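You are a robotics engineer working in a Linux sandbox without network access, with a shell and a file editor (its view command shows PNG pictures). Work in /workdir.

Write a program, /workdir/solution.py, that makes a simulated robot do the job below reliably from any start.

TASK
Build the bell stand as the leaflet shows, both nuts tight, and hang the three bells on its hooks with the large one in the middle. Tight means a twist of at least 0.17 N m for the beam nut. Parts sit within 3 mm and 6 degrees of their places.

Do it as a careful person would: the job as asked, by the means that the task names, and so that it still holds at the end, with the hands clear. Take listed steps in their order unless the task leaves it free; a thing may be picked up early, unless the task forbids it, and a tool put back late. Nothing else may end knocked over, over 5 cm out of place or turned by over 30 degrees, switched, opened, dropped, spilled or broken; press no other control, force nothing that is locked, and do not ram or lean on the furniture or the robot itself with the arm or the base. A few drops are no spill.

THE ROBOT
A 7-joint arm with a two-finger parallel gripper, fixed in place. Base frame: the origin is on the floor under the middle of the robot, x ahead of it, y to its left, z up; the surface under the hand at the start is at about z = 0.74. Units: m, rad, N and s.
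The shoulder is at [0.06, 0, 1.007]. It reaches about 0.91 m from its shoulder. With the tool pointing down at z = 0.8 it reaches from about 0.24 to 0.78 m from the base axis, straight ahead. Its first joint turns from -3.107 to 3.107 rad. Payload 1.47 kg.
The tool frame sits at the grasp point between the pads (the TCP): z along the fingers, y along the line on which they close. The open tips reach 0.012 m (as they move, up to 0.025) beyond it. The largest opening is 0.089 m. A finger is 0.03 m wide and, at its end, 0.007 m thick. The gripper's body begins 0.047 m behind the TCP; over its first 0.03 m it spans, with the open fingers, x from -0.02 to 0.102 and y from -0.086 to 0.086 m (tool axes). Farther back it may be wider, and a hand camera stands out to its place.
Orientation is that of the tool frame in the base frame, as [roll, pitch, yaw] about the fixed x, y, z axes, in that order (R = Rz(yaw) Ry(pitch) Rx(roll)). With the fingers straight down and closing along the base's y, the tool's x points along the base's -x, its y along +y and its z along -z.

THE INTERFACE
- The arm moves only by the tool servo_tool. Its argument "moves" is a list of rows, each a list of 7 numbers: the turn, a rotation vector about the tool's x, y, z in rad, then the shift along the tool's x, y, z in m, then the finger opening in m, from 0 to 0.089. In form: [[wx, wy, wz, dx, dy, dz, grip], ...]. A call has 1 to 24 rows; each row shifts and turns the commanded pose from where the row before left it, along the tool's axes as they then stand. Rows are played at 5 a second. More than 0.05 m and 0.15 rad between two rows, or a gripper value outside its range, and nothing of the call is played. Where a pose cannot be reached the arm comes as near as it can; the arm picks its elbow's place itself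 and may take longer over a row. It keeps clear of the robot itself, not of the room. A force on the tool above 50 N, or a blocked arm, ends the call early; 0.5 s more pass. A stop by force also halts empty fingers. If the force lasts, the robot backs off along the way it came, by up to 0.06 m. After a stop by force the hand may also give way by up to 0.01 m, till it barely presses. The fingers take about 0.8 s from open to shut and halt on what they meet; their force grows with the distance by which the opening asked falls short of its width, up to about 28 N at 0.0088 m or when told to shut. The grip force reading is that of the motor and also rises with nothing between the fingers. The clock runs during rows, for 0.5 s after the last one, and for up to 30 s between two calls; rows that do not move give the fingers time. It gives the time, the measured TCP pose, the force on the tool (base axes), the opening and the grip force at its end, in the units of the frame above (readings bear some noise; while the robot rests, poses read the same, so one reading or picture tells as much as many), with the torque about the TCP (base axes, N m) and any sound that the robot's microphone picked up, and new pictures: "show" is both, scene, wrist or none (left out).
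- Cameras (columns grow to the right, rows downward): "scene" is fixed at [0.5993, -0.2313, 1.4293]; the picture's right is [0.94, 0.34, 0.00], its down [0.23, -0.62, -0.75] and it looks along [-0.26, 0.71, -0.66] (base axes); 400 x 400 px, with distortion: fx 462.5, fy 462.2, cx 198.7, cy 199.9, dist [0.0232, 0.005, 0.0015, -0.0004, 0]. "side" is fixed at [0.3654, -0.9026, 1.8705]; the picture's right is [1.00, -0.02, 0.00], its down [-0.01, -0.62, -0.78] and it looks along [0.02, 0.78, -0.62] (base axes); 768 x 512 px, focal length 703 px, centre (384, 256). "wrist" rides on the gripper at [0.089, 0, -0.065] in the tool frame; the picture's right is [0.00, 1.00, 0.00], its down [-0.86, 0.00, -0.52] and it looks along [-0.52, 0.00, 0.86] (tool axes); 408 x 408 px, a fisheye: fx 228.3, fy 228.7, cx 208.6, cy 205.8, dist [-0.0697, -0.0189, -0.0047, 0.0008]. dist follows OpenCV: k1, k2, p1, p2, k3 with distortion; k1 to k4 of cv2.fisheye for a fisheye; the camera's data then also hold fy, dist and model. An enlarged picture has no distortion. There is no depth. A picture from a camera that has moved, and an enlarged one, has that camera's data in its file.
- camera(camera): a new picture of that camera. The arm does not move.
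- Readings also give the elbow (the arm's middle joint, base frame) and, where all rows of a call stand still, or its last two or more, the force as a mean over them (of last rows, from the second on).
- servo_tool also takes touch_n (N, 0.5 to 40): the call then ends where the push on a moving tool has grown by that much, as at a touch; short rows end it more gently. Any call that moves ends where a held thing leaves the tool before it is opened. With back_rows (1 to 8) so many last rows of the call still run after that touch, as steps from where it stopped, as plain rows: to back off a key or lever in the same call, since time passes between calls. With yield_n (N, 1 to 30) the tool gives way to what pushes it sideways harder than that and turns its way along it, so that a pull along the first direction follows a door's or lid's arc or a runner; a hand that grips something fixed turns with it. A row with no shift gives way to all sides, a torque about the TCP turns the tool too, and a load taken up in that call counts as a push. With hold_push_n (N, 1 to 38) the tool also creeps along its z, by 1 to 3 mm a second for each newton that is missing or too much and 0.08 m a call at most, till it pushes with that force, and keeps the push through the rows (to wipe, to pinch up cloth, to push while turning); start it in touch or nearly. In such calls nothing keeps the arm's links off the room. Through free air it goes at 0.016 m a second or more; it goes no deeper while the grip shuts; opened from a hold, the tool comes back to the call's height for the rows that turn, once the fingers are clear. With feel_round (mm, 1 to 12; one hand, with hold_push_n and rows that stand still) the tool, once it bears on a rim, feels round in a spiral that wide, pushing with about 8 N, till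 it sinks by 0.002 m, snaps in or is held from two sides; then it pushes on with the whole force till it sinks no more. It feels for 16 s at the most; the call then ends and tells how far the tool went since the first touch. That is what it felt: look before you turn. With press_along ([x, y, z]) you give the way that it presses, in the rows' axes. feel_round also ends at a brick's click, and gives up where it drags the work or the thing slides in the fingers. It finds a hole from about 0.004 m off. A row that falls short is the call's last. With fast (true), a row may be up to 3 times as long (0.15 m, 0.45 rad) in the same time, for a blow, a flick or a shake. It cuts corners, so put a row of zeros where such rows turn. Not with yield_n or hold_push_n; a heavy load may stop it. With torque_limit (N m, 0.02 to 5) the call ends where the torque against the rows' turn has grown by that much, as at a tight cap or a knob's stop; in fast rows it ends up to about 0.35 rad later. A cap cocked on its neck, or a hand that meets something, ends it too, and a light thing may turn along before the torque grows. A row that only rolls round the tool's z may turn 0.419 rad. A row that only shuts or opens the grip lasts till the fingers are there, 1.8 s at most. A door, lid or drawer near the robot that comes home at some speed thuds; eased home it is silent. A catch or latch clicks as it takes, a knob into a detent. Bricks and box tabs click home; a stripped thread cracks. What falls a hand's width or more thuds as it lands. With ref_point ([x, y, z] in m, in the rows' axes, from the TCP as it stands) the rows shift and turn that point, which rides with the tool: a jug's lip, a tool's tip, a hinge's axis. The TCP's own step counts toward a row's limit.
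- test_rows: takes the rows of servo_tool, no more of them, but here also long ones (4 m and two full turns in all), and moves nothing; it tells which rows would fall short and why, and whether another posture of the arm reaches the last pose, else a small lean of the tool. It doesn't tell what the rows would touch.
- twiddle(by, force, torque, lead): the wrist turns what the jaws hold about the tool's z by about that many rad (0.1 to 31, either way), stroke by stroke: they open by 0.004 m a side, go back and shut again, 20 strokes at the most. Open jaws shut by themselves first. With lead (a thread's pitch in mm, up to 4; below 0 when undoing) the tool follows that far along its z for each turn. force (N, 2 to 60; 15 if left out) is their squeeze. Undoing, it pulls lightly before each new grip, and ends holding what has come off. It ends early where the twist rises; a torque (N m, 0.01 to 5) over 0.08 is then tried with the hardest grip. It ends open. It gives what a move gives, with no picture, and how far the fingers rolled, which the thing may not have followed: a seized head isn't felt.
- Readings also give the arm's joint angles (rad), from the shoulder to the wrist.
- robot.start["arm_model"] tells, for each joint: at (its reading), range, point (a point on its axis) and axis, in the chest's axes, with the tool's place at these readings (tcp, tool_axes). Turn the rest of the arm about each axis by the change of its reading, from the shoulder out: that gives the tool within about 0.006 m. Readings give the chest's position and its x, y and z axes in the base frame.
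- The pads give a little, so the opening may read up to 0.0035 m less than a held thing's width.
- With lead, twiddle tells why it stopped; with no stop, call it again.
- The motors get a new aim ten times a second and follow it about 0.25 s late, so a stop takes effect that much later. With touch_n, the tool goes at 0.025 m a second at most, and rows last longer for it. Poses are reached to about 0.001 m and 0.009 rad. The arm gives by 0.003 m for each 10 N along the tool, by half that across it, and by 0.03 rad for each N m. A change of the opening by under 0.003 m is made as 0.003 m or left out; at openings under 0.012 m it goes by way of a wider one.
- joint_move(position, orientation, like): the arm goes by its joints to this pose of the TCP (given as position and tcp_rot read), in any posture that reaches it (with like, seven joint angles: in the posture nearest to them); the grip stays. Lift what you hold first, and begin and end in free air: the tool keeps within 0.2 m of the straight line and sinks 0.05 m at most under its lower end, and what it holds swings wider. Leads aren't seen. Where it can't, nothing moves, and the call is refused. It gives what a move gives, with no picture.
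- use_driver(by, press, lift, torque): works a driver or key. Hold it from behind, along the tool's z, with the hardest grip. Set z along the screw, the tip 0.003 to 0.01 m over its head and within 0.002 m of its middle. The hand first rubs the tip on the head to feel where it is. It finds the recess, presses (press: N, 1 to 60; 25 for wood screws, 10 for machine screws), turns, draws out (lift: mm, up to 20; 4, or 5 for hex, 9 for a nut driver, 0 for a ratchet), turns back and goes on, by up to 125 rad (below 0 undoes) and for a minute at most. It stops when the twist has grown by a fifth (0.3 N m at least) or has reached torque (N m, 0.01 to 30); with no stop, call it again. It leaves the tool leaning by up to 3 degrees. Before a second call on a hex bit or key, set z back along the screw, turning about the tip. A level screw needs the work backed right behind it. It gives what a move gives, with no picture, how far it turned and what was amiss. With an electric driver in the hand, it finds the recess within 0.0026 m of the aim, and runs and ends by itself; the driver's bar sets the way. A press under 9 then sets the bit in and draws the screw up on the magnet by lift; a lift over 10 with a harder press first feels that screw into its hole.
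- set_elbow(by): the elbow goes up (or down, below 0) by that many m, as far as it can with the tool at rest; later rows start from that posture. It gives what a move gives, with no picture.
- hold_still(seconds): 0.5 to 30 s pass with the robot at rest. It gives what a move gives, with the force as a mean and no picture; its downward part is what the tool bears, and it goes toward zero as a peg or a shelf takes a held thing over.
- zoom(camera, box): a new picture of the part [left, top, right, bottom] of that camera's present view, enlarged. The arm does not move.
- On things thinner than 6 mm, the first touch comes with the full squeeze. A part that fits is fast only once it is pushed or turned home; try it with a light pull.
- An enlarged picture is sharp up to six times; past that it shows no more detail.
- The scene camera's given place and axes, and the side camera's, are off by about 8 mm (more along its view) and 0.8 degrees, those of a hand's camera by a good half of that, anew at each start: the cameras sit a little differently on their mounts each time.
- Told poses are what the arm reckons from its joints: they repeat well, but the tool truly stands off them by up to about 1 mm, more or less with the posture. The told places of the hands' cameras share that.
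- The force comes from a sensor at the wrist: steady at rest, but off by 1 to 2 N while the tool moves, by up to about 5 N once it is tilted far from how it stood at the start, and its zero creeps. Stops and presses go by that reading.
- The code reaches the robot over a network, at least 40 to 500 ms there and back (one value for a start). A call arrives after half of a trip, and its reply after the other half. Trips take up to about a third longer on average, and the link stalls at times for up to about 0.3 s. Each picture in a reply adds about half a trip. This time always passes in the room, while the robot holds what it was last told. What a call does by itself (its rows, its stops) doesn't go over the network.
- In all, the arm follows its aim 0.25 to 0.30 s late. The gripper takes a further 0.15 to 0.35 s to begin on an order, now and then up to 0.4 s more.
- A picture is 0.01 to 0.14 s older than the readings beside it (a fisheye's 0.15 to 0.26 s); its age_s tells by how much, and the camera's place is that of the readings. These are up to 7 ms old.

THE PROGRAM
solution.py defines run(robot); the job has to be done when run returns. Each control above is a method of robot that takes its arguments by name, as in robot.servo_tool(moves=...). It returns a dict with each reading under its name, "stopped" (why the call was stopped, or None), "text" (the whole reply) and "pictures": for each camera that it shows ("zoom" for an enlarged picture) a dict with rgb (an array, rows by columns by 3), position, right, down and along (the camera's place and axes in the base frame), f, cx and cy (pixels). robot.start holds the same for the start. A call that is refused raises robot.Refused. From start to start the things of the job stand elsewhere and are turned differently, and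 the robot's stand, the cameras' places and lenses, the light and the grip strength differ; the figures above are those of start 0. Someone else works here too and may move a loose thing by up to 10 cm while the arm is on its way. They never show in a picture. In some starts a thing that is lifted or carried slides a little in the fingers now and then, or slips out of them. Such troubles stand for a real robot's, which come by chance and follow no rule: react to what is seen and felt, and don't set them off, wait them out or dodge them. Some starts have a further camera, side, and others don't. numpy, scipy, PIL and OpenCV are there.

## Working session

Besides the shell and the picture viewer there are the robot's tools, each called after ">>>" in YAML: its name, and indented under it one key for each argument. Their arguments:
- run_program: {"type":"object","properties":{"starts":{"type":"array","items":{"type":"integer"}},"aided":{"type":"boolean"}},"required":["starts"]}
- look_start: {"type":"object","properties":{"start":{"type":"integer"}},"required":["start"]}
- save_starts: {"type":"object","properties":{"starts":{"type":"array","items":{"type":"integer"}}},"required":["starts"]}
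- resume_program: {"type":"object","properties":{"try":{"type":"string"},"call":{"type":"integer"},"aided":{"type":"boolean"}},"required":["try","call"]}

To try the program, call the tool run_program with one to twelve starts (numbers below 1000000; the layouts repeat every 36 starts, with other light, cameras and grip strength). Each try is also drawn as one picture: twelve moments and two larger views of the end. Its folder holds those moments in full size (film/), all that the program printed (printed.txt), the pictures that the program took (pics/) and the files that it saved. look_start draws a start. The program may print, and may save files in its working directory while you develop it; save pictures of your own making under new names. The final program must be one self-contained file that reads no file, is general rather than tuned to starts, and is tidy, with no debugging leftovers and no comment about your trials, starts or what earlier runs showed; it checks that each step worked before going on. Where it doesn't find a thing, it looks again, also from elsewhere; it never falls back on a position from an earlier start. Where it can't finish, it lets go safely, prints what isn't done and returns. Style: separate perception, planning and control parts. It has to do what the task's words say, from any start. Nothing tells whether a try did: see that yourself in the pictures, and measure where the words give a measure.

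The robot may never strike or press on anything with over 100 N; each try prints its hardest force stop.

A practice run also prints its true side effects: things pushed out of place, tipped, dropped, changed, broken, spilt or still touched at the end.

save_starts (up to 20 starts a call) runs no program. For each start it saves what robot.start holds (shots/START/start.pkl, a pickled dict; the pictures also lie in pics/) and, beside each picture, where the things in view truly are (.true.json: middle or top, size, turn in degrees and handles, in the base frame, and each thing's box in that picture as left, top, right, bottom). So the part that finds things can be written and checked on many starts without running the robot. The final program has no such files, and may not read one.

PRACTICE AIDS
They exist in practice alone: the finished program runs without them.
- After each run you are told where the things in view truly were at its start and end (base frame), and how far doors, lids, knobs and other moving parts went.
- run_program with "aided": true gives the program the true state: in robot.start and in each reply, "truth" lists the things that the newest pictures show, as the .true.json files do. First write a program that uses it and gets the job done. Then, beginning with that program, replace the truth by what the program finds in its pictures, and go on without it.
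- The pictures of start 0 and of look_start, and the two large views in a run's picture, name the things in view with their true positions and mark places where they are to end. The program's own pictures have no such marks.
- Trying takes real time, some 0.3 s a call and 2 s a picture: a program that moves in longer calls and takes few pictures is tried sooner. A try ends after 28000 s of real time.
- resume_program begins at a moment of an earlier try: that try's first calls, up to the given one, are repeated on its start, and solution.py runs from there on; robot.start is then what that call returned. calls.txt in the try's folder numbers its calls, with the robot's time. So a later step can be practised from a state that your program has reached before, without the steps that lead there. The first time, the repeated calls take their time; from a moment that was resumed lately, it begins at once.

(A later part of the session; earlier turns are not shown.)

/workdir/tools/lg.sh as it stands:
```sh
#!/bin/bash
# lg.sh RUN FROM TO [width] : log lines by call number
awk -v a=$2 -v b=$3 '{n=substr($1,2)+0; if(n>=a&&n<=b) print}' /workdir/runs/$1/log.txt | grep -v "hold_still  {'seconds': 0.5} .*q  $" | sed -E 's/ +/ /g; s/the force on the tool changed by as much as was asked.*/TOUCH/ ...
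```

```bash
cd /workdir && for r in 76 79 81; do echo == $r; grep -E "twiddle" runs/030_start$r/log.txt | sed -E 's/ +/ /g; s/, /,/g; s/F \[[^]]*\]//; s/q \[[^]]*\]//; s/the twist at the wrist rose to the torque asked for/TWIST/' | cut -c1-200; grep -E "w 0.02[45][0-9]* [12][0-9]" runs/030_start$r/log.txt | sed -E 's/.* w 0.02[0-9]* ([0-9.]+).*/\1/' | head -5 | tr '\n' ' '; done
```

```text
== 76
[208 405s] twiddle {'by': 30.0,'torque': 0.08,'lead': 1.0} [0.5134,0.1077,0.9099]  T [0.02,-0.04,0.01] w 0.038 0.0 q fingers rolled: 16.232 | strokes: 6
[209 468s] twiddle {'by': 30.0,'torque': 0.08,'lead': 1.0} [0.5136,0.1077,0.9059]  T [0.03,0.06,0.01] w 0.038 0.0 q fingers rolled: 15.708 | strokes: 6
[210 504s] twiddle {'by': 19.487549692642,'torque': 0.08,'lead': 1.0} [0.5133,0.1076,0.9047]  T [0.03,0.03,0.01] w 0.038 0.1 q fingers rolled: 4.922 | strokes: 4 | stopped: TWIST
[211 558s] twiddle {'by': 7.0,'torque': 0.35} [0.5129,0.1077,0.9029]  T [-0.03,0.01,0.02] w 0.038 0.0 q fingers rolled: 6.999 | strokes: 8
[212 566s] twiddle {'by': 0.8,'torque': 0.18} [0.5134,0.1069,0.9035]  T [-0.02,-0.02,0.01] w 0.038 0.1 q fingers rolled: 0.803 | strokes: 1
[213 598s] twiddle {'by': 7.0,'torque': 0.35} [0.5135,0.1064,0.903]  T [-0.03,0.02,0.02] w 0.038 0.0 q fingers rolled: 6.999 | strokes: 3
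[214 612s] twiddle {'by': 0.8,'torque': 0.18} [0.5129,0.1072,0.903]  T [-0.02,-0.04,0.02] w 0.038 0.1 q fingers rolled: 0.803 | strokes: 1
[215 663s] twiddle {'by': 7.0,'torque': 0.35} [0.5133,0.1074,0.9039]  T [0.02,-0.01,0.01] w 0.038 0.1 q fingers rolled: 6.999 | strokes: 6
[216 670s] twiddle {'by': 0.8,'torque': 0.18} [0.513,0.1073,0.9037]  T [0.0,0.01,0.01] w 0.038 0.1 q fingers rolled: 0.803 | strokes: 1
[227 697s] twiddle {'by': 15.707963267948967,'torque': 0.08,'lead': 1.0} [0.5136,0.1073,0.9061]  T [-0.03,-0.08,0.02] w 0.0384 0.0 q fingers rolled: 0.0 | strokes: 2 | stopped: TWIST
[228 726s] twiddle {'by': 7.0,'torque': 0.35} [0.5131,0.1077,0.906]  T [-0.01,-0.03,0.01] w 0.038 0.0 q fingers rolled: 2.409 | strokes: 4 | stopped: TWIST
[229 733s] twiddle {'by': 0.8,'torque': 0.18} [0.5128,0.1078,0.9062]  T [-0.03,0.01,0.02] w 0.038 0.1 q fingers rolled: 0.803 | strokes: 1
[230 762s] twiddle {'by': 7.0,'torque': 0.35} [0.5126,0.1079,0.9045]  T [0.03,-0.03,0.02] w 0.038 0.1 q fingers rolled: 2.059 | strokes: 4 | stopped: it turns too hard,or the strokes slip,at about 0.3
[231 777s] twiddle {'by': 0.8,'torque': 0.18} [0.5128,0.108,0.9042]  T [-0.03,-0.04,0.01] w 0.038 0.1 q fingers rolled: 0.803 | strokes: 2
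[232 810s] twiddle {'by': 7.0,'torque': 0.35} [0.5126,0.1072,0.9036]  T [0.01,-0.05,0.02] w 0.038 0.1 q fingers rolled: 6.999 | strokes: 3
[233 822s] twiddle {'by': 0.8,'torque': 0.18} [0.5125,0.107,0.9036]  T [0.0,-0.04,0.02] w 0.038 0.1 q fingers rolled: 0.017 | strokes: 2 | stopped: TWIST
[354 1084s] twiddle {'by': 30.0,'torque': 0.08,'lead': 1.0} [0.5002,0.297,0.9106]  T [0.04,-0.03,0.02] w 0.0384 0.0 q fingers rolled: 16.581 | strokes: 6
[355 1146s] twiddle {'by': 30.0,'torque': 0.08,'lead': 1.0} [0.5004,0.2972,0.9081]  T [-0.03,0.0,0.02] w 0.0384 0.0 q fingers rolled: 15.708 | strokes: 6
[356 1182s] twiddle {'by': 19.301913839030632,'torque': 0.08,'lead': 1.0} [0.5007,0.2975,0.9078]  T [-0.01,-0.08,0.03] w 0.038 0.1 q fingers rolled: 4.485 | strokes: 4 | stopped: TWIST
[357 1225s] twiddle {'by': 7.0,'torque': 0.35} [0.5005,0.2975,0.9081]  T [-0.05,-0.07,0.02] w 0.0384 0.1 q fingers rolled: 6.999 | strokes: 6
[358 1238s] twiddle {'by': 0.8,'torque': 0.18} [0.5009,0.2975,0.9082]  T [-0.03,-0.13,0.02] w 0.0384 0.0 q fingers rolled: 0.017 | strokes: 2 | stopped: TWIST
23.7 23.0 23.1 22.9 22.7 == 79
[212 453s] twiddle {'by': 30.0,'torque': 0.08,'lead': 1.0} [0.4693,0.2262,0.9097]  T [0.01,-0.02,-0.01] w 0.0381 0.2 q fingers rolled: 19.373 | strokes: 7
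[213 514s] twiddle {'by': 30.0,'torque': 0.08,'lead': 1.0} [0.4688,0.2263,0.9081]  T [0.06,-0.01,-0.01] w 0.0381 0.1 q fingers rolled: 15.708 | strokes: 6
[214 537s] twiddle {'by': 18.914108533396146,'torque': 0.08,'lead': 1.0} [0.469,0.2263,0.9086]  T [0.03,-0.05,-0.01] w 0.0381 0.0 q fingers rolled: 1.1 | strokes: 3 | stopped: TWIST
[215 578s] twiddle {'by': 7.0,'torque': 0.35} [0.469,0.2264,0.9098]  T [0.07,-0.03,-0.02] w 0.0381 0.1 q fingers rolled: 5.166 | strokes: 5 | stopped: TWIST
[216 590s] twiddle {'by': 0.8,'torque': 0.18} [0.4692,0.2265,0.9098]  T [0.02,0.03,-0.01] w 0.0381 0.1 q fingers rolled: 0.017 | strokes: 2 | stopped: TWIST
[312 825s] twiddle {'by': 30.0,'torque': 0.08,'lead': 1.0} [0.4883,0.4158,0.9104]  T [-0.01,-0.11,-0.02] w 0.0381 0.0 q fingers rolled: 19.199 | strokes: 7
[313 886s] twiddle {'by': 30.0,'torque': 0.08,'lead': 1.0} [0.4892,0.4156,0.9078]  T [0.0,-0.06,-0.01] w 0.0381 0.1 q fingers rolled: 15.533 | strokes: 6
[314 911s] twiddle {'by': 16.755098615272075,'torque': 0.08,'lead': 1.0} [0.4895,0.4156,0.908]  T [0.02,-0.08,0.0] w 0.0384 0.2 q fingers rolled: 1.501 | strokes: 3 | stopped: TWIST
[315 963s] twiddle {'by': 7.0,'torque': 0.35} [0.4888,0.4149,0.9084]  T [0.01,-0.06,-0.01] w 0.0384 0.0  fingers rolled: 5.76 | strokes: 7 | stopped: TWIST
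[316 977s] twiddle {'by': 0.8,'torque': 0.18} [0.4888,0.4152,0.9084]  T [0.03,-0.08,-0.01] w 0.0381 0.1 q fingers rolled: 0.122 | strokes: 2 | stopped: TWIST
28.2 28.2 27.8 28.2 27.8 == 81
[230 504s] twiddle {'by': 30.0,'torque': 0.08,'lead': 1.0} [0.5086,0.1192,0.9108]  T [0.0,0.03,-0.01] w 0.0381 0.1 q fingers rolled: 16.232 | strokes: 6
[231 566s] twiddle {'by': 30.0,'torque': 0.08,'lead': 1.0} [0.508,0.1193,0.9092]  T [0.04,0.02,0.0] w 0.0381 0.1 q fingers rolled: 15.708 | strokes: 6
[232 603s] twiddle {'by': 21.863745043073173,'torque': 0.08,'lead': 1.0} [0.5084,0.1193,0.9087]  T [0.03,0.01,0.01] w 0.0381 0.1 q fingers rolled: 4.939 | strokes: 4 | stopped: TWIST
[233 634s] twiddle {'by': 7.0,'torque': 0.35} [0.5082,0.1195,0.9092]  T [0.04,0.06,0.0] w 0.0381 0.1 q fingers rolled: 3.211 | strokes: 4 | stopped: it turns too hard,or the strokes slip,at about 0.27
[234 649s] twiddle {'by': 0.8,'torque': 0.18} [0.5082,0.1195,0.9092]  T [0.02,0.07,-0.01] w 0.0381 0.0 q fingers rolled: 0.489 | strokes: 2 | stopped: TWIST
[332 909s] twiddle {'by': 30.0,'torque': 0.08,'lead': 1.0} [0.3599,0.0013,0.9098]  T [-0.01,0.05,-0.01] w 0.0384 0.1  fingers rolled: 17.82 | strokes: 7
[333 975s] twiddle {'by': 29.487021929297867,'torque': 0.08,'lead': 1.0} [0.3593,0.001,0.9063]  T [-0.03,0.03,0.0] w 0.0384 0.0  fingers rolled: 15.708 | strokes: 6
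[334 1004s] twiddle {'by': 13.779021929297867,'torque': 0.08,'lead': 1.0} [0.3592,0.0008,0.9072]  T [0.0,0.04,0.02] w 0.0381 0.1 q fingers rolled: 2.321 | strokes: 3 | stopped: TWIST
[335 1070s] twiddle {'by': 7.0,'torque': 0.35} [0.3595,0.0013,0.9074]  T [-0.02,0.0,0.01] w 0.0381 0.0 q fingers rolled: 6.999 | strokes: 9
[336 1083s] twiddle {'by': 0.8,'torque': 0.18} [0.3592,0.0009,0.9074]  T [-0.04,0.06,0.01] w 0.0384 0.1 q fingers rolled: 0.017 | strokes: 2 | stopped: TWIST
24.2 23.5 24.1 23.5 23.9 
```

```bash
cd /workdir && ls runs/030_start76/dbg | grep state_0[12]; bash tools/lg.sh 030_start76 196 237 200 | grep -v twiddle | cut -c1-200; sed -n 199,204p runs/030_start76/calls.txt | cut -c1-150
```

```text
state_0109.pkl
state_0118.pkl
state_0143.pkl
state_0152.pkl
state_0169.pkl
state_0177.pkl
state_0201.pkl
state_0220.pkl
state_0237.pkl
state_0242.pkl
state_0273.pkl
state_0281.pkl
state_0294.pkl
[196 325s] servo_tool 7 [0.5133,0.1076,0.9114] F [-2.3,1.4,0.8] T [0.04,-0.03,0.03] w 0.0249 22.9 q [0.64,0.06,-0.42,2.15,0.03,0.94,2.59] 
[197 327s] servo_tool 7 {'touch_n': 3.0} [0.5133,0.1076,0.9114] F [-0.9,0.8,0.2] T [-0.01,-0.03,0.0] w 0.0249 23.0 q [0.64,0.06,-0.42,2.15,0.03,0.94,2.59] stopped in row 5: TOUCH
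[198 329s] servo_tool 3 [0.5138,0.1066,0.9115] F [-0.47,0.08,0.48] T [0.06,0.0,0.0] w 0.0391 0.1 q [0.64,0.06,-0.42,2.15,0.03,0.94,2.59] 
[199 332s] servo_tool 15 {'touch_n': 12.0} [0.5144,0.1077,0.9823] F [-0.2,0.0,0.3] T [0.0,-0.03,0.0] w 0.0391 0.1 q [0.64,-0.02,-0.4,2.02,-0.01,1.14,2.62] 
[201 334s] fit nut [ 0.86 210.8 ] [0.86,0.87,0.86,0.87,0.86] moved [-0.4 0. -0.4] [0.1 0.2 0. ] [0.513,0.1079,0.9008] yaw 93.9 tilt 0.2 ERR [0.0,-0.1,0.8] true yaw -133.0 tilt 0
[201 334s] STEP ['second nut']
[202 336s] joint_move [0.5131,0.1077,0.9809] F [-0.4,-0.1,0.7] T [0.01,-0.06,0.01] w 0.0391 0.1 q [0.63,-0.02,-0.39,2.02,-0.01,1.14,2.07] 
[204 337s] fit nut [ 0.86 220.2 ] [0.86,0.87,0.86,0.89,0.88] moved [ 0.2 -0.1 -0.2] [-0. -0. 0.] [0.5132,0.1078,0.9006] yaw 93.9 tilt 0.2 ERR [0.2,-0.2,0.6] true yaw -133.0 tilt 0
[205 339s] joint_move [0.5132,0.1073,0.9829] F [-0.7,-0.4,0.2] T [0.06,-0.09,0.01] w 0.0391 0.0 q [0.63,-0.02,-0.39,2.02,-0.01,1.14,2.07] 
[206 340s] servo_tool 2 [0.5132,0.1071,0.9589] F [-0.3,-0.2,0.6] T [0.03,-0.03,0.01] w 0.0391 0.1 q [0.62,-0.0,-0.39,2.07,0.0,1.08,2.07] 
[207 343s] servo_tool 10 {'touch_n': 4.0} [0.5136,0.1075,0.9123] F [-0.1,-0.3,0.6] T [0.05,-0.01,0.01] w 0.0391 0.1 q [0.61,0.06,-0.39,2.14,0.03,0.95,2.05] 
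[217 672s] servo_tool 3 [0.513,0.1074,0.9037] F [-0.07,0.19,0.82] T [0.0,0.02,0.01] w 0.038 0.0 q 
[218 675s] servo_tool 15 {'touch_n': 12.0} [0.5137,0.1064,0.9748] F [-0.2,0.4,0.9] T [-0.05,-0.03,0.01] w 0.038 0.0 q 
[220 676s] fit nut [ 0.83 172.7 ] [0.83,0.83,0.83,0.83,0.83] moved [0. 0. 3.3] [ 0.1 -0. 0. ] [0.5133,0.1078,0.8946] yaw 93.9 tilt 0.2 ERR [0.3,-0.2,0.6] true yaw -116.0 tilt 0
[220 676s] raise the first nut is not tight yet
[220 676s] STEP ['second nut']
[221 678s] joint_move [0.514,0.1073,0.9751] F [0.0,0.2,0.3] T [-0.02,0.01,0.02] w 0.038 0.1 q [0.14,-0.02,0.1,2.04,-0.0,1.12,0.76] 
[223 679s] fit nut [ 0.78 203.4 ] [0.78,0.8,0.78,0.79,0.78] moved [ 0.2 -0.1 -0. ] [ 0. -0. -0.] [0.5135,0.1077,0.8946] yaw 93.9 tilt 0.2 ERR [0.5,-0.3,0.6] true yaw -116.0 tilt 0
[224 681s] joint_move [0.5138,0.1078,0.9771] F [-0.4,0.2,0.2] T [-0.01,-0.04,0.02] w 0.038 0.1 q [0.14,-0.02,0.1,2.03,-0.0,1.12,0.76] 
[225 682s] servo_tool 2 [0.5136,0.1078,0.953] F [-0.2,0.1,0.4] T [0.0,-0.01,0.02] w 0.038 0.0 q 
[226 685s] servo_tool 10 {'touch_n': 4.0} [0.5136,0.1077,0.9058] F [0.1,0.3,0.6] T [-0.03,0.02,0.02] w 0.038 0.1 q 
[234 824s] servo_tool 3 [0.5125,0.107,0.9036] F [-0.29,0.09,0.76] T [-0.01,-0.05,0.01] w 0.038 0.0 q 
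[235 827s] servo_tool 15 {'touch_n': 12.0} [0.5125,0.1071,0.9746] F [-0.2,0.5,0.6] T [-0.07,-0.03,0.01] w 0.038 0.1 q 
[237 829s] fit nut [ 0.84 217.5 ] [0.84,0.85,0.84,0.85,0.84] moved [-0.8 -0.1 3.9] [-0. -0. 0.] [0.5127,0.1076,0.8948] yaw 93.9 tilt 0.2 ERR [-0.3,-0.4,0.8] true yaw -120.0 tilt 0
[237 829s] STEP ['second nut']
[237 829s] PLAN nut [0.497 0.394 0.75 ] 25 lean 30 -> [0.482 0.427 0.753] lean 61 cost 6.6 3.0s
199 332.4 s servo_tool
200 333.6 s hold_still
201 333.9 s zoom
202 335.9 s joint_move
203 337.1 s hold_still
204 337.4 s zoom
```

```bash
cd /workdir; wc -l src/*.py; ls runs | tail -15
```

```text
   122 src/10_head.py
   457 src/20_models.py
   776 src/30_perception.py
   602 src/40_planning.py
   118 src/50_control.py
   498 src/60_job.py
   148 src/90_dev.py
  2721 total
029_start58
029_start59
029_start60
030_start61
030_start72
030_start73
030_start74
030_start75
030_start76
030_start77
030_start78
030_start79
030_start80
030_start81
030_start82
```

```bash
cd /workdir; cat src/50_control.py
```

```text
# ======================================================================================
# Control
# ======================================================================================

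class Hand:
    """Moves the tool and the fingers, and keeps their latest readings."""

    def __init__(self, robot, arm):
        self.robot, self.arm, self.reading = robot, arm, robot.start
        self.order, self.opening = self.told_pose, OPEN  # what the arm and the fingers were last told
        self.settled = True

    @property
    def told_pose(self):
        return frame(Rotation.from_euler("xyz", self.reading["tcp_rot"]).as_matrix(),
                     self.reading["position"])

    @property
    def pose(self):
        return self.arm.amend(self.told_pose, self.joints)

    @property
    def aim(self):
        """The pose at which the arm is trying to hold the tool."""
        return self.arm.amend(self.order, self.joints)

    @property
    def joints(self):
        return np.array(self.reading["joint angles"])

    @property
    def width(self):
        return self.reading["gripper_width"]

    @property
    def empty(self):
        return self.opening > 0 or self.width < 1.5 * MM

    def call(self, control, **arguments):
        """Run one of the robot's controls. Returns whether it went to its end."""
        try:
            self.reading = getattr(self.robot, control)(**arguments)
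        except self.robot.Refused as refusal:
            raise NoWay(f"{control} was refused: {refusal}") from None
        self.settled = control == "hold_still"
        if self.reading["stopped"] or "hold_push_n" in arguments or control == "twiddle":
            self.order = self.told_pose
        return not self.reading["stopped"]

    def settle(self):
        if not self.settled:
            self.call("hold_still", seconds=0.5)

    def line(self, stops, pace=0.02, **guard):
        """Go straight from stop to stop, by pace a row. Returns whether nothing ended that early."""
        stops = [self.arm.amend(stop, self.joints, -1) for stop in stops]
        poses = list(straight_way([self.order, *stops], pace, min(6 * pace, 0.14)))
        steps = [inverse(a) @ b for a, b in zip(poses, poses[1:])]
        rows = [[*Rotation.from_matrix(step[:3, :3]).as_rotvec().tolist(), *step[:3, 3].tolist(),
                 self.opening] for step in steps]
        for first in range(0, len(rows), 24):
            self.order = poses[min(first + 24, len(rows))]
            if not self.call("servo_tool", moves=rows[first:first + 24], **guard):
                return False
        return True

    def go(self, stops, pace=0.02):
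        """Go straight from stop to stop through free air."""
        if not self.line(stops, pace):
            raise Trouble(f"the arm stopped: {self.reading['stopped']}")

    def feel(self, stops, force=4.0):
        """Go slowly through some stops. Returns whether that was done with no touch."""
        return self.line(stops, 5 * MM, touch_n=force)

    def feel_round(self, reach):
        """Press what is held down lightly, and circle till its hole has found the rod."""
        self.call("servo_tool", moves=[[0, 0, 0, 0, 0, 0, self.opening]] * 3, hold_push_n=8.0,
                  feel_round=reach / MM, press_along=(-self.pose[2, :3]).tolist())

    def trim(self, tool, points):
        """Take out what the arm misses a pose by sideways, as it shows at some points of the tool."""
        for _ in range(2):
            self.settle()
            misses = apply(tool, points) - apply(self.pose, points)
            if np.linalg.norm(misses[:, :2], axis=1).max() < 0.6 * MM:
                break
            self.go([blend(self.aim, tool @ inverse(self.pose) @ self.aim, 0.7)])

    def swing(self, tool, joints):
        """Go by the joints to a pose, in the given posture."""
        tool = self.arm.amend(tool, joints, -1)
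        orientation = Rotation.from_matrix(tool[:3, :3]).as_euler("xyz")
        if not self.call("joint_move", position=tool[:3, 3].tolist(),
                         orientation=orientation.tolist(), like=joints.tolist()):
            raise Trouble(f"the arm stopped: {self.reading['stopped']}")
        self.order = tool

    def fingers(self, opening):
        if opening != self.opening:
            self.opening = float(opening)
            self.call("servo_tool", moves=[[0, 0, 0, 0, 0, 0, self.opening]] * 3)

    def screw(self, angle, torque, pitch=0.0):
        """Turn what is between the fingers, stroke by stroke, up to an angle or a torque.

        Returns whether the torque was reached.
        """
        lead = {"lead": pitch / MM} if pitch else {}
        while angle > 0.2:
            free = self.call("twiddle", by=float(min(angle, 30)), torque=torque, **lead)
            self.opening = self.width
            if not free and ("twist" in self.reading["stopped"] or "too hard" in self.reading["stopped"]):
                return True
            if not free:
                raise Trouble(f"the turning stopped: {self.reading['stopped']}")
            angle -= max(self.reading["fingers rolled"], 1.0)
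        return False
```

```bash
cd /workdir; cat src/60_job.py
```

```text
# ======================================================================================
# The job
# ======================================================================================

MOST_STEPS, MOST_SETBACKS = 200, 15  # in all, and since a part last went into its seat
MOST_TRIES, MOST_DOUBTS = 2, 3
SNUG, TIGHT, FULL_TWIST = 0.08, 0.18, 0.35  # N m


class Job:
    """Goes through the leaflet's steps, and checks each before it begins the next."""

    def __init__(self, robot):
        self.scene, self.arm = Scene(), Arm(robot.start)
        self.hand = Hand(robot, self.arm)
        self.eyes, self.planner = Eyes(robot, self.hand, self.scene), Planner(self.scene, self.arm)
        self.move = None  # what is being done with the part in the hand
        self.tries = 0  # how often it has been offered to its seat
        self.doubts = 0  # how often a part could not be made out in the hand, since the last was seated
        self.way_out = []  # poses that lead from a tight place back to free air

    # ---- getting about

    def travel(self, tool, opening=OPEN):
        """Go to a pose in free air on a clear path; an empty hand arrives so far open."""
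        hand, planner = self.hand, self.planner
        if not self.scene.held:
            hand.fingers(min(opening, hand.opening))
            self.follow(planner.path(hand.joints, tool, round(max(hand.width, opening), 3)), tool)
            hand.fingers(opening)
        elif stops := planner.low_way(hand.aim, tool, round(hand.width, 3)):
            for first in range(0, len(stops), 6):
                hand.go(stops[first:first + 6])
                self.mind_elbow()
        else:
            self.follow(planner.path(hand.joints, tool, round(hand.width, 3)), tool)

    def mind_elbow(self):
        """Swing the elbow back, with the tool at rest, if it has drifted toward the robot's mast."""
        hand, tool = self.hand, self.hand.aim
        postures, strains = self.arm.solve([tool])
        if hand.joints[0] > 1.55 and strains[0] < np.inf:
            steps = int(abs(hand.joints[2] - postures[0, 2]) / 0.2) + 1
            with contextlib.suppress(NoWay):
                for joints in np.linspace(hand.joints, postures[0], steps + 1)[1:]:
                    hand.swing(tool, joints)

    def follow(self, postures, tool):
        """Go through some postures by the joints; where that is refused, the same way by the tool."""
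        for pose, joints in zip([*self.arm.forward(np.array(postures))[0][:-1], tool], postures):
            try:
                self.hand.swing(pose, joints)
            except NoWay:
                self.hand.go([*self.arm.forward(np.linspace(self.hand.joints, joints, 12))[0][1:-1], pose])

    def lookouts(self, bearings):
        """Go from pose to pose high over the table, for a wide view on each bearing."""
        for bearing in np.array(bearings) * DEG:
            tool = hand_pose(self.arm.shoulder + 0.47 * heading(bearing) + 0.075 * Z, bearing, 28 * DEG)
            with contextlib.suppress(NoWay):
                if self.scene.leaflet is None:
                    self.follow(in_steps([self.hand.joints, self.arm.solve([tool])[0][0]]), tool)
                else:
                    self.travel(tool)
                yield

    def looks_at(self, point, count, distance=0.3):
        """Go to poses from which the camera sees a point, each from another side."""
        options, chosen = self.planner.viewpoints(point, distance, self.hand.joints), []
        while options and len(chosen) < count:
            novelty = [min((np.linalg.norm(turn_between(tool, other) * (2, 2, 1)) for other in chosen),
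                           default=0) for tool in options]
            tool = options.pop(np.argmax(novelty))
            with contextlib.suppress(NoWay):
                self.travel(tool)
                chosen.append(tool)
                yield

    # ---- finding the things

    def survey(self):
        """Find the leaflet and the base, calibrate the camera on the base, and find the parts."""
        hand, eyes, scene = self.hand, self.eyes, self.scene
        if scene.leaflet is None:
            hand.go([shift(max(scene.table + 0.35 - hand.pose[2, 3], 0) * Z) @ hand.pose], 0.04)
        views = []
        for bearings in ([85, 55, 25, -5], [-30, 10, 40, 70, 100]):
            views += [eyes.view() for _ in self.lookouts(bearings)]
            if eyes.size_up(views):
                break
        else:
            raise NotFound("the leaflet or the base was not found")
        base = scene.first("base")
        closer = [eyes.view(base.points[::10], 0.02) for _ in self.looks_at(base.centre - 0.03 * Z, 6, 0.33)]
        if not eyes.calibrate(closer):
            raise Trouble("the camera could not be calibrated")
        scene.leaflet = find_leaflet(views, scene.table)
        scene.wall = find_wall(views, scene.leaflet)
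        self.search()
        scene.mark_ground()

    def search(self):
        """Look for missing parts: where they were last seen, over the whole table, at odd places."""
        scene, odd_places = self.scene, []
        while scene.last_seen:
            self.hunt(*scene.last_seen.popitem())
        for _ in self.lookouts([-5, 25, 55, 85, 100, 70, 40, 10, -30] if scene.missing() else []):
            odd_places += self.eyes.scan()
            if not scene.missing():
                return
        places = [apply(scene.first("base").pose, [x, 0, 0.05]) for x in (-0.08, 0.08)]
        for place in odd_places:
            if all(np.linalg.norm((place - other)[:2]) > 0.1 for other in places):
                places.insert(-2, place)
        for place, kind in itertools.product(places[-6:], scene.missing()):
            self.hunt(kind, place)

    def hunt(self, kind, place):
        """Look round a place for a missing part, which may lean on another or be in a seat."""
        scene, part = self.scene, Part(kind, shift(place))
        if kind in scene.missing() and self.examine(part, place):
            part.seat = next((seat for seat in scene.open_seats()
                              if seat.kind == kind and scene.is_seated(part.pose, seat)), None)
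            scene.parts.append(part)

    def examine(self, part, place):
        """Measure a part from several sides, first widely round a place. Returns whether it is there."""
        below = np.array([*place[:2], self.scene.table])
        region = [place] + [below + 0.11 * heading(bearing * DEG) for bearing in range(0, 360, 45)]
        views = [self.eyes.view(np.array(region), part.shape.radius / 2)
                 for _ in self.looks_at((place + 3 * below) / 4, 4, 0.28 + part.shape.radius / 2)]
        if self.eyes.examine(views, part, place, 0.13) < 0.55:
            return False
        views = [self.eyes.view(part.centre[None], part.shape.radius + 0.015)
                 for _ in self.looks_at(part.centre, 4, 0.2 + part.shape.radius)]
        return self.eyes.examine(views, part, part.centre, 0.02) > 0.64

    def find_stand(self):
        """Look for the stand round where it was."""
        stand = self.scene.whole_stand()
        if not self.examine(stand, stand.centre):
            raise NotFound("the stand was not found")
        reversed_ends = stand.pose[:3, 0] @ self.scene.first("base").pose[:3, 0] < 0
        self.scene.move_base(stand.pose @ spin(np.pi * reversed_ends * Z))

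    def find_again(self, part, search):
        """Measure where a part rests that the hand has just left, or look round for it."""
        if not self.eyes.locate(part, search):
            self.scene.lose(part)
            self.eyes.scan()

    # ---- taking a part

    def fetch(self):
        """Take up the next part, or move it to where it can be taken."""
        scene, planner = self.scene, self.planner
        seats = scene.open_seats()
        parts = [part for part in scene.loose() if part.kind in {seat.kind for seat in seats}]
        if not parts:
            missing = scene.missing()
            self.search()
            if scene.missing() == missing and seats[0].kind not in {part.kind for part in scene.loose()}:
                raise NotFound(f"no {seats[0].kind} was found")
            return
        plan = planner.next_move(parts, seats, self.hand.joints)
        if plan is None:
            return planner.shunned.clear() if planner.shunned else self.nudge(parts)
        part, self.move = plan
        grasp = self.move.grasp
        if (self.come_to(part, part.pose @ inverse(grasp.grip), grasp.opening)
                and planner.pick_room(part, grasp, Room(scene, self.arm, part)) > -1 * MM):
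            self.pick(part, grasp)
            if self.move.seat is None:  # so that no detour is made again and again
                planner.shun_attempt()
            if grasp.drag:
                self.slide(part)

    def come_to(self, part, tool, opening):
        """Bring the hand before a pose at a part. Returns whether the part is still as it was."""
        scene, before, known = self.scene, part.pose, len(self.scene.parts)
        self.planner.attempt = tool
        self.travel(tool @ BACK_OFF, opening)
        self.eyes.scan()
        if part in scene.parts:
            plain = self.eyes.locate(part, needed=0.8) and (part.lies_plainly or not scene.by_plate(part))
            if not plain and not part.examined:
                scene.lose(part)
        return (part in scene.parts and len(scene.parts) >= known
                and near(before, part.pose, 12 * MM, 15 * DEG))

    def nudge(self, parts):
        """Push or roll a part out that lies too close to something for the fingers to get round it."""
        hand, scene = self.hand, self.scene
        part, nudge = next(((part, nudge) for part in parts if (nudge := self.planner.nudge(part))),
                           (parts[0], None))
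        if nudge is None:
            scene.lose(part)
            raise NotFound(f"no way was found to move the {part.kind}")
        before = part.centre
        if not self.come_to(part, nudge.tool, 0.0):
            return
        start = shift(part.centre - before) @ nudge.tool
        part.pose = shift(nudge.way / 2) @ part.pose
        scene.lose(part)
        if nudge.pressing:
            self.reach_in(shift(3 * MM * Z) @ start)
            hand.feel([shift(-3 * MM * Z) @ start], 2.0)
            hand.line([shift(nudge.way) @ hand.aim], 3 * MM, hold_push_n=4.0)
            self.way_out = [hand.pose @ BACK_OFF]
        else:
            self.reach_in(start)
            hand.line([shift(nudge.way) @ start], 3 * MM, touch_n=6.0)
            self.way_out = [start, start @ BACK_OFF]
        self.back_out()

    def reach_in(self, tool):
        """Bring the open fingers gently round something."""
        self.way_out = [tool @ BACK_OFF]
        self.hand.go([tool @ blend(np.eye(4), BACK_OFF, 0.65)])
        if not self.hand.feel([tool]):
            raise Trouble("the fingers met something on their way in")

    def pick(self, part, grasp):
        hand, scene = self.hand, self.scene
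        part.examined = False
        self.reach_in(part.pose @ inverse(grasp.grip))
        hand.fingers(0.0)
        if hand.empty or not (grasp.drag or -6 * MM < hand.width - grasp.width < 3 * MM):
            raise Trouble(f"the fingers missed the {part.kind}")
        self.move = self.move._replace(grasp=grasp._replace(width=hand.width))
        scene.held, scene.grip, self.tries = part, grasp.grip, 0
        self.way_out = [LIFT @ hand.aim]

    def let_go(self, opening):
        """Open the fingers and back the hand off."""
        hand, scene = self.hand, self.scene
        if scene.held:
            scene.held.pose, scene.held = hand.pose @ scene.grip, None
        hand.fingers(opening)
        self.way_out = [hand.aim @ BACK_OFF]
        self.back_out()

    def back_out(self):
        """Leave a tight place, unless something has a firm hold on the hand."""
        stops, self.way_out = self.way_out, []
        if stops and not self.hand.feel(stops, 12.0) and "force" in self.hand.reading["stopped"]:
            self.way_out = stops[-1:]
            raise Trouble("the hand was held back")

    def slide(self, part):
        *level, down = self.planner.way_to_goal(part, self.move)
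        if self.hand.feel(level, 10.0):
            self.hand.feel([down], 3.0)
        self.let_go(self.move.grasp.opening)
        self.find_again(part, 15 * MM)

    # ---- placing a part

    def deliver(self, seats):
        """Bring the part in the hand to its seat, or to the table for a better grasp."""
        part = self.scene.held
        self.back_out()
        self.carry(part, [seat for seat in seats if seat.kind == part.kind])
        if self.move.seat is None:
            return self.put_down(part)
        self.tries += 1
        (self.hang if part.kind in BELLS else self.lower_on_rods)(part)
        self.let_go(self.move.grasp.opening)
        part.seat, self.doubts = self.move.seat, 0
        part.pose = shift(THREAD * (part.kind == "nut") * Z) @ self.move.goal
        self.confirm(part)

    def check_grip(self):
        """Measure how the part lies in the hand. If it has slid, its goal has to be chosen anew.

        One that cannot be made out has probably sagged, and goes to the table to be taken afresh.
        """
        hand, scene, grasp = self.hand, self.scene, self.move.grasp
        made_out = self.eyes.check_grip()
        if hand.empty:
            raise Trouble(f"the {scene.held.kind} has left the hand")
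        if not made_out and self.move.seat and self.doubts < MOST_DOUBTS:
            self.tries, self.doubts = MOST_TRIES, self.doubts + 1
            scene.held.pose = shift(-0.01 * Z) @ scene.held.pose
            scene.grip = inverse(hand.pose) @ scene.held.pose
        steady = near(grasp.grip, scene.grip, 6 * MM, 4 * DEG) and abs(hand.width - grasp.width) < 1.5 * MM
        self.move = self.move._replace(grasp=grasp._replace(grip=scene.grip, width=hand.width),
                                       goal=self.move.goal if steady else None)

    def goal_holds(self, part):
        return (self.move.goal is not None
                and self.planner.place_room(part, self.move, Room(self.scene, self.arm)) > -1 * MM)

    def carry(self, part, seats):
        """Bring the part before its goal, and measure both from there."""
        eyes, planner, base = self.eyes, self.planner, self.scene.first("base")
        self.check_grip()
        for _ in range(5):
            if not self.goal_holds(part):
                self.move = planner.onward(self.move.grasp, seats, self.tries < MOST_TRIES)
            before, stops = base.pose, planner.way_to_goal(part, self.move)
            planner.attempt = stops[-1]
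            self.travel(stops[0])
            eyes.scan()
            if self.move.seat and eyes.check_stand():
                self.move = self.move._replace(goal=base.pose @ inverse(before) @ self.move.goal)
            elif self.move.seat:
                self.move = self.move._replace(goal=None)
                self.find_stand()
            self.check_grip()
            if self.goal_holds(part) and near(stops[0], planner.way_to_goal(part, self.move)[0], 0.01, 0.14):
                return
        raise Trouble(f"the {part.kind} did not get to its place")

    def put_down(self, part):
        tool = self.move.goal @ inverse(self.scene.grip)
        self.way_out = [LIFT @ tool]
        self.hand.go([shift(0.015 * Z) @ tool])
        self.hand.feel([shift(-0.7 * MM * Z) @ tool], 3.0)
        self.let_go(self.move.grasp.opening)
        part.pose = self.planner.at_rest(part.pose)
        self.find_again(part, 10 * MM)

    def short_of_goal(self):
        """How far the held part is above its goal."""
        self.hand.settle()
        if self.hand.empty:
            raise Trouble(f"the {self.scene.held.kind} has left the hand")
        miss = (self.hand.pose @ self.scene.grip - self.move.goal)[:3, 3]
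        if np.hypot(*miss[:2]) > 8 * MM or miss[2] < -4.5 * MM:
            raise Trouble(f"the {self.scene.held.kind} has gone past its seat")
        return miss[2]

    def lower_on_rods(self, part):
        """Lower a pillar or the beam over the rods till it bears, or start a nut on its thread."""
        hand, hover = self.hand, self.planner.way_to_goal(part, self.move)[0]
        holes = [(x, 0, 0) for x in (-ROD_OFFSET, ROD_OFFSET)] if part.kind == "beam" else [(0, 0, 0)]
        entry = shift(-18 * MM * Z) @ hover
        hand.go([hover, entry], 5 * MM)
        hand.trim(entry, apply(self.scene.grip, holes))
        self.way_out = [hover]
        at_tip = ROD_TOP - SEAT_HEIGHT[part.kind] - 4 * MM
        for attempt in range(5):
            if attempt:
                hand.feel_round((5 if self.short_of_goal() > at_tip else 2.5) * MM)
            hand.feel([shift(-(self.short_of_goal() + 6.5 * MM) * Z) @ hand.aim], 5.0)
            short = self.short_of_goal()
            if part.kind == "nut" and short < THREAD + 4.5 * MM and self.start_thread():
                return
            if part.kind != "nut" and short < (4 if attempt else 2) * MM:
                return
        raise Trouble(f"the {part.kind} did not go onto its rod")

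    def start_thread(self):
        """Turn the nut onto the rod's tip. Returns whether it then stands a light pull."""
        hand = self.hand
        turn = np.clip(2.6 - hand.joints[6], 0, 1.5)
        start = hand.aim
        hand.go([start @ spin(turn * Z) @ shift(turn / (2 * np.pi) * PITCH * Z)])
        caught = not hand.line([shift(3 * MM * Z) @ hand.aim], 0.5 * MM, touch_n=3.0)
        if not caught:
            hand.go([shift(3 * MM * Z) @ start])
            hand.feel([shift(-2 * MM * Z) @ start])
        return caught

    def hang(self, part):
        """Pass a bell's ring over its hook and lower it into the hook's dip."""
        hand, stops = self.hand, self.planner.way_to_goal(part, self.move)
        hand.go([stops[0], blend(stops[0], stops[1], 0.5)])
        for k in range(1, len(stops)):
            self.way_out = stops[:k][::-1]
            if not hand.feel([stops[k]], 3.0) and not near(hand.pose, stops[-1], 3.5 * MM, 5 * DEG):
                raise Trouble(f"the {part.kind} met something on its way to the hook")
        if not hand.reading["stopped"]:
            hand.line([shift(-6.5 * MM * Z) @ hand.aim], 1 * MM, touch_n=3.0)
        self.short_of_goal()

    def tighten(self, nut):
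        """Run a started nut down to the beam and twist it as hard as the fingers can."""
        hand, scene = self.hand, self.scene
        tool = self.planner.nut_grasp(nut, hand.joints)
        self.travel(tool @ BACK_OFF, NUT_OPENING)
        self.confirm(nut)
        seat_height = scene.seat_pose(nut.seat)[2, 3]
        gap = np.clip(nut.pose[2, 3] - seat_height, 0, THREAD)
        tool = shift([*nut.pose[:2, 3], seat_height + gap + 2 * MM] - (tool @ NUT_GRIP)[:3, 3]) @ tool
        self.travel(tool @ BACK_OFF, NUT_OPENING)
        self.reach_in(tool)
        firm = False
        if hand.screw(2 * np.pi * (gap + 2.5 * MM) / PITCH, SNUG, PITCH):
            for _ in range(3):
                hand.screw(7.0, FULL_TWIST)
                if firm := hand.screw(0.8, TIGHT):
                    break
        nut.pose = shift((hand.pose[2, 3] - tool[2, 3]) * Z) @ nut.pose
        self.let_go(NUT_OPENING)
        self.confirm(nut)
        nut.tight = firm and nut.pose[2, 3] - seat_height < THREAD / 2
        if not nut.tight:
            raise Trouble(f"the {nut.seat.name} is not tight yet")

    # ---- checking

    def confirm(self, part):
        """Make sure that a part is in its seat, by looks from other sides if need be."""
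        for _ in itertools.chain([None], self.looks_at(part.centre, 4, 0.22)):
            if self.eyes.check_seat(part):
                return
        self.find_stand()
        if not self.eyes.check_seat(part):
            self.scene.lose(part)
            raise Trouble(f"the {part.seat.name} is not in its place")

    def inspect(self):
        """Look the finished stand over."""
        beam = self.scene.first("beam")
        for _ in self.looks_at(apply(beam.pose, [0, -0.03, -0.03]), 1):
            self.eyes.check_stand()
        for seat in itertools.chain(*STEPS[2:]):
            self.confirm(self.scene.in_seat(seat))

    # ---- the whole

    def step(self):
        """Do the next thing that is due. Returns whether the job is done."""
        scene = self.scene
        seats = scene.open_seats()
        if scene.ground is None:
            self.survey()
        elif scene.held:
            self.deliver(seats)
        elif scene.last_seen:
            self.search()
        elif scene.slack_nuts():
            self.tighten(scene.slack_nuts()[0])
        elif seats:
            self.fetch()
        else:
            self.inspect()
            return True
        return False

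    def recover(self):
        """After a setback, get the hand back to free air, with its part if that comes along."""
        hand, scene = self.hand, self.scene
        hand.settle()
        if not (scene.held and hand.empty):
            self.planner.shun_attempt()
        if scene.held:
            self.move = self.move._replace(goal=None)
            with contextlib.suppress(Trouble):
                if not hand.empty:
                    return self.back_out()
            hand.settle()
            scene.held.pose = hand.pose @ scene.grip
            scene.lose(scene.held)
            scene.held, self.way_out = None, [hand.pose @ BACK_OFF]
        if not hand.empty:
            hand.fingers(min(hand.width + 14 * MM, OPEN))
        with contextlib.suppress(Trouble):
            self.back_out()
        self.way_out = []

    def withdraw(self):
        """Put down what is still held, and leave the table with the hand open and high."""
        self.recover()
        if self.scene.held:
            self.deliver([])
        next(self.lookouts([np.clip(self.hand.joints[0] / DEG, -30, 90), 30]), None)
        return True

    def persist(self, action, patience):
        """Repeat an action till it tells that it is done, or till setbacks wear the patience out."""
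        left, shaken, least_undone = patience, False, len(self.scene.undone())
        for _ in range(MOST_STEPS):
            try:
                if shaken:
                    self.recover()
                shaken = False
                if action():
                    return
            except Exception as trouble:
                print(f"Setback: {trouble}.")
                left, shaken = left - (5 if isinstance(trouble, NotFound) else 1), True
                if left <= 0:
                    return
            if len(self.scene.undone()) < least_undone:
                left, least_undone = patience, len(self.scene.undone())

    def run(self):
        self.persist(self.step, MOST_SETBACKS)
        self.persist(self.withdraw, 3)
        left = self.scene.undone()
        print("Not done: " + ", ".join(left) + "." if left else "The stand is built and the bells hang.")


def run(robot):
    Job(robot).run()
```

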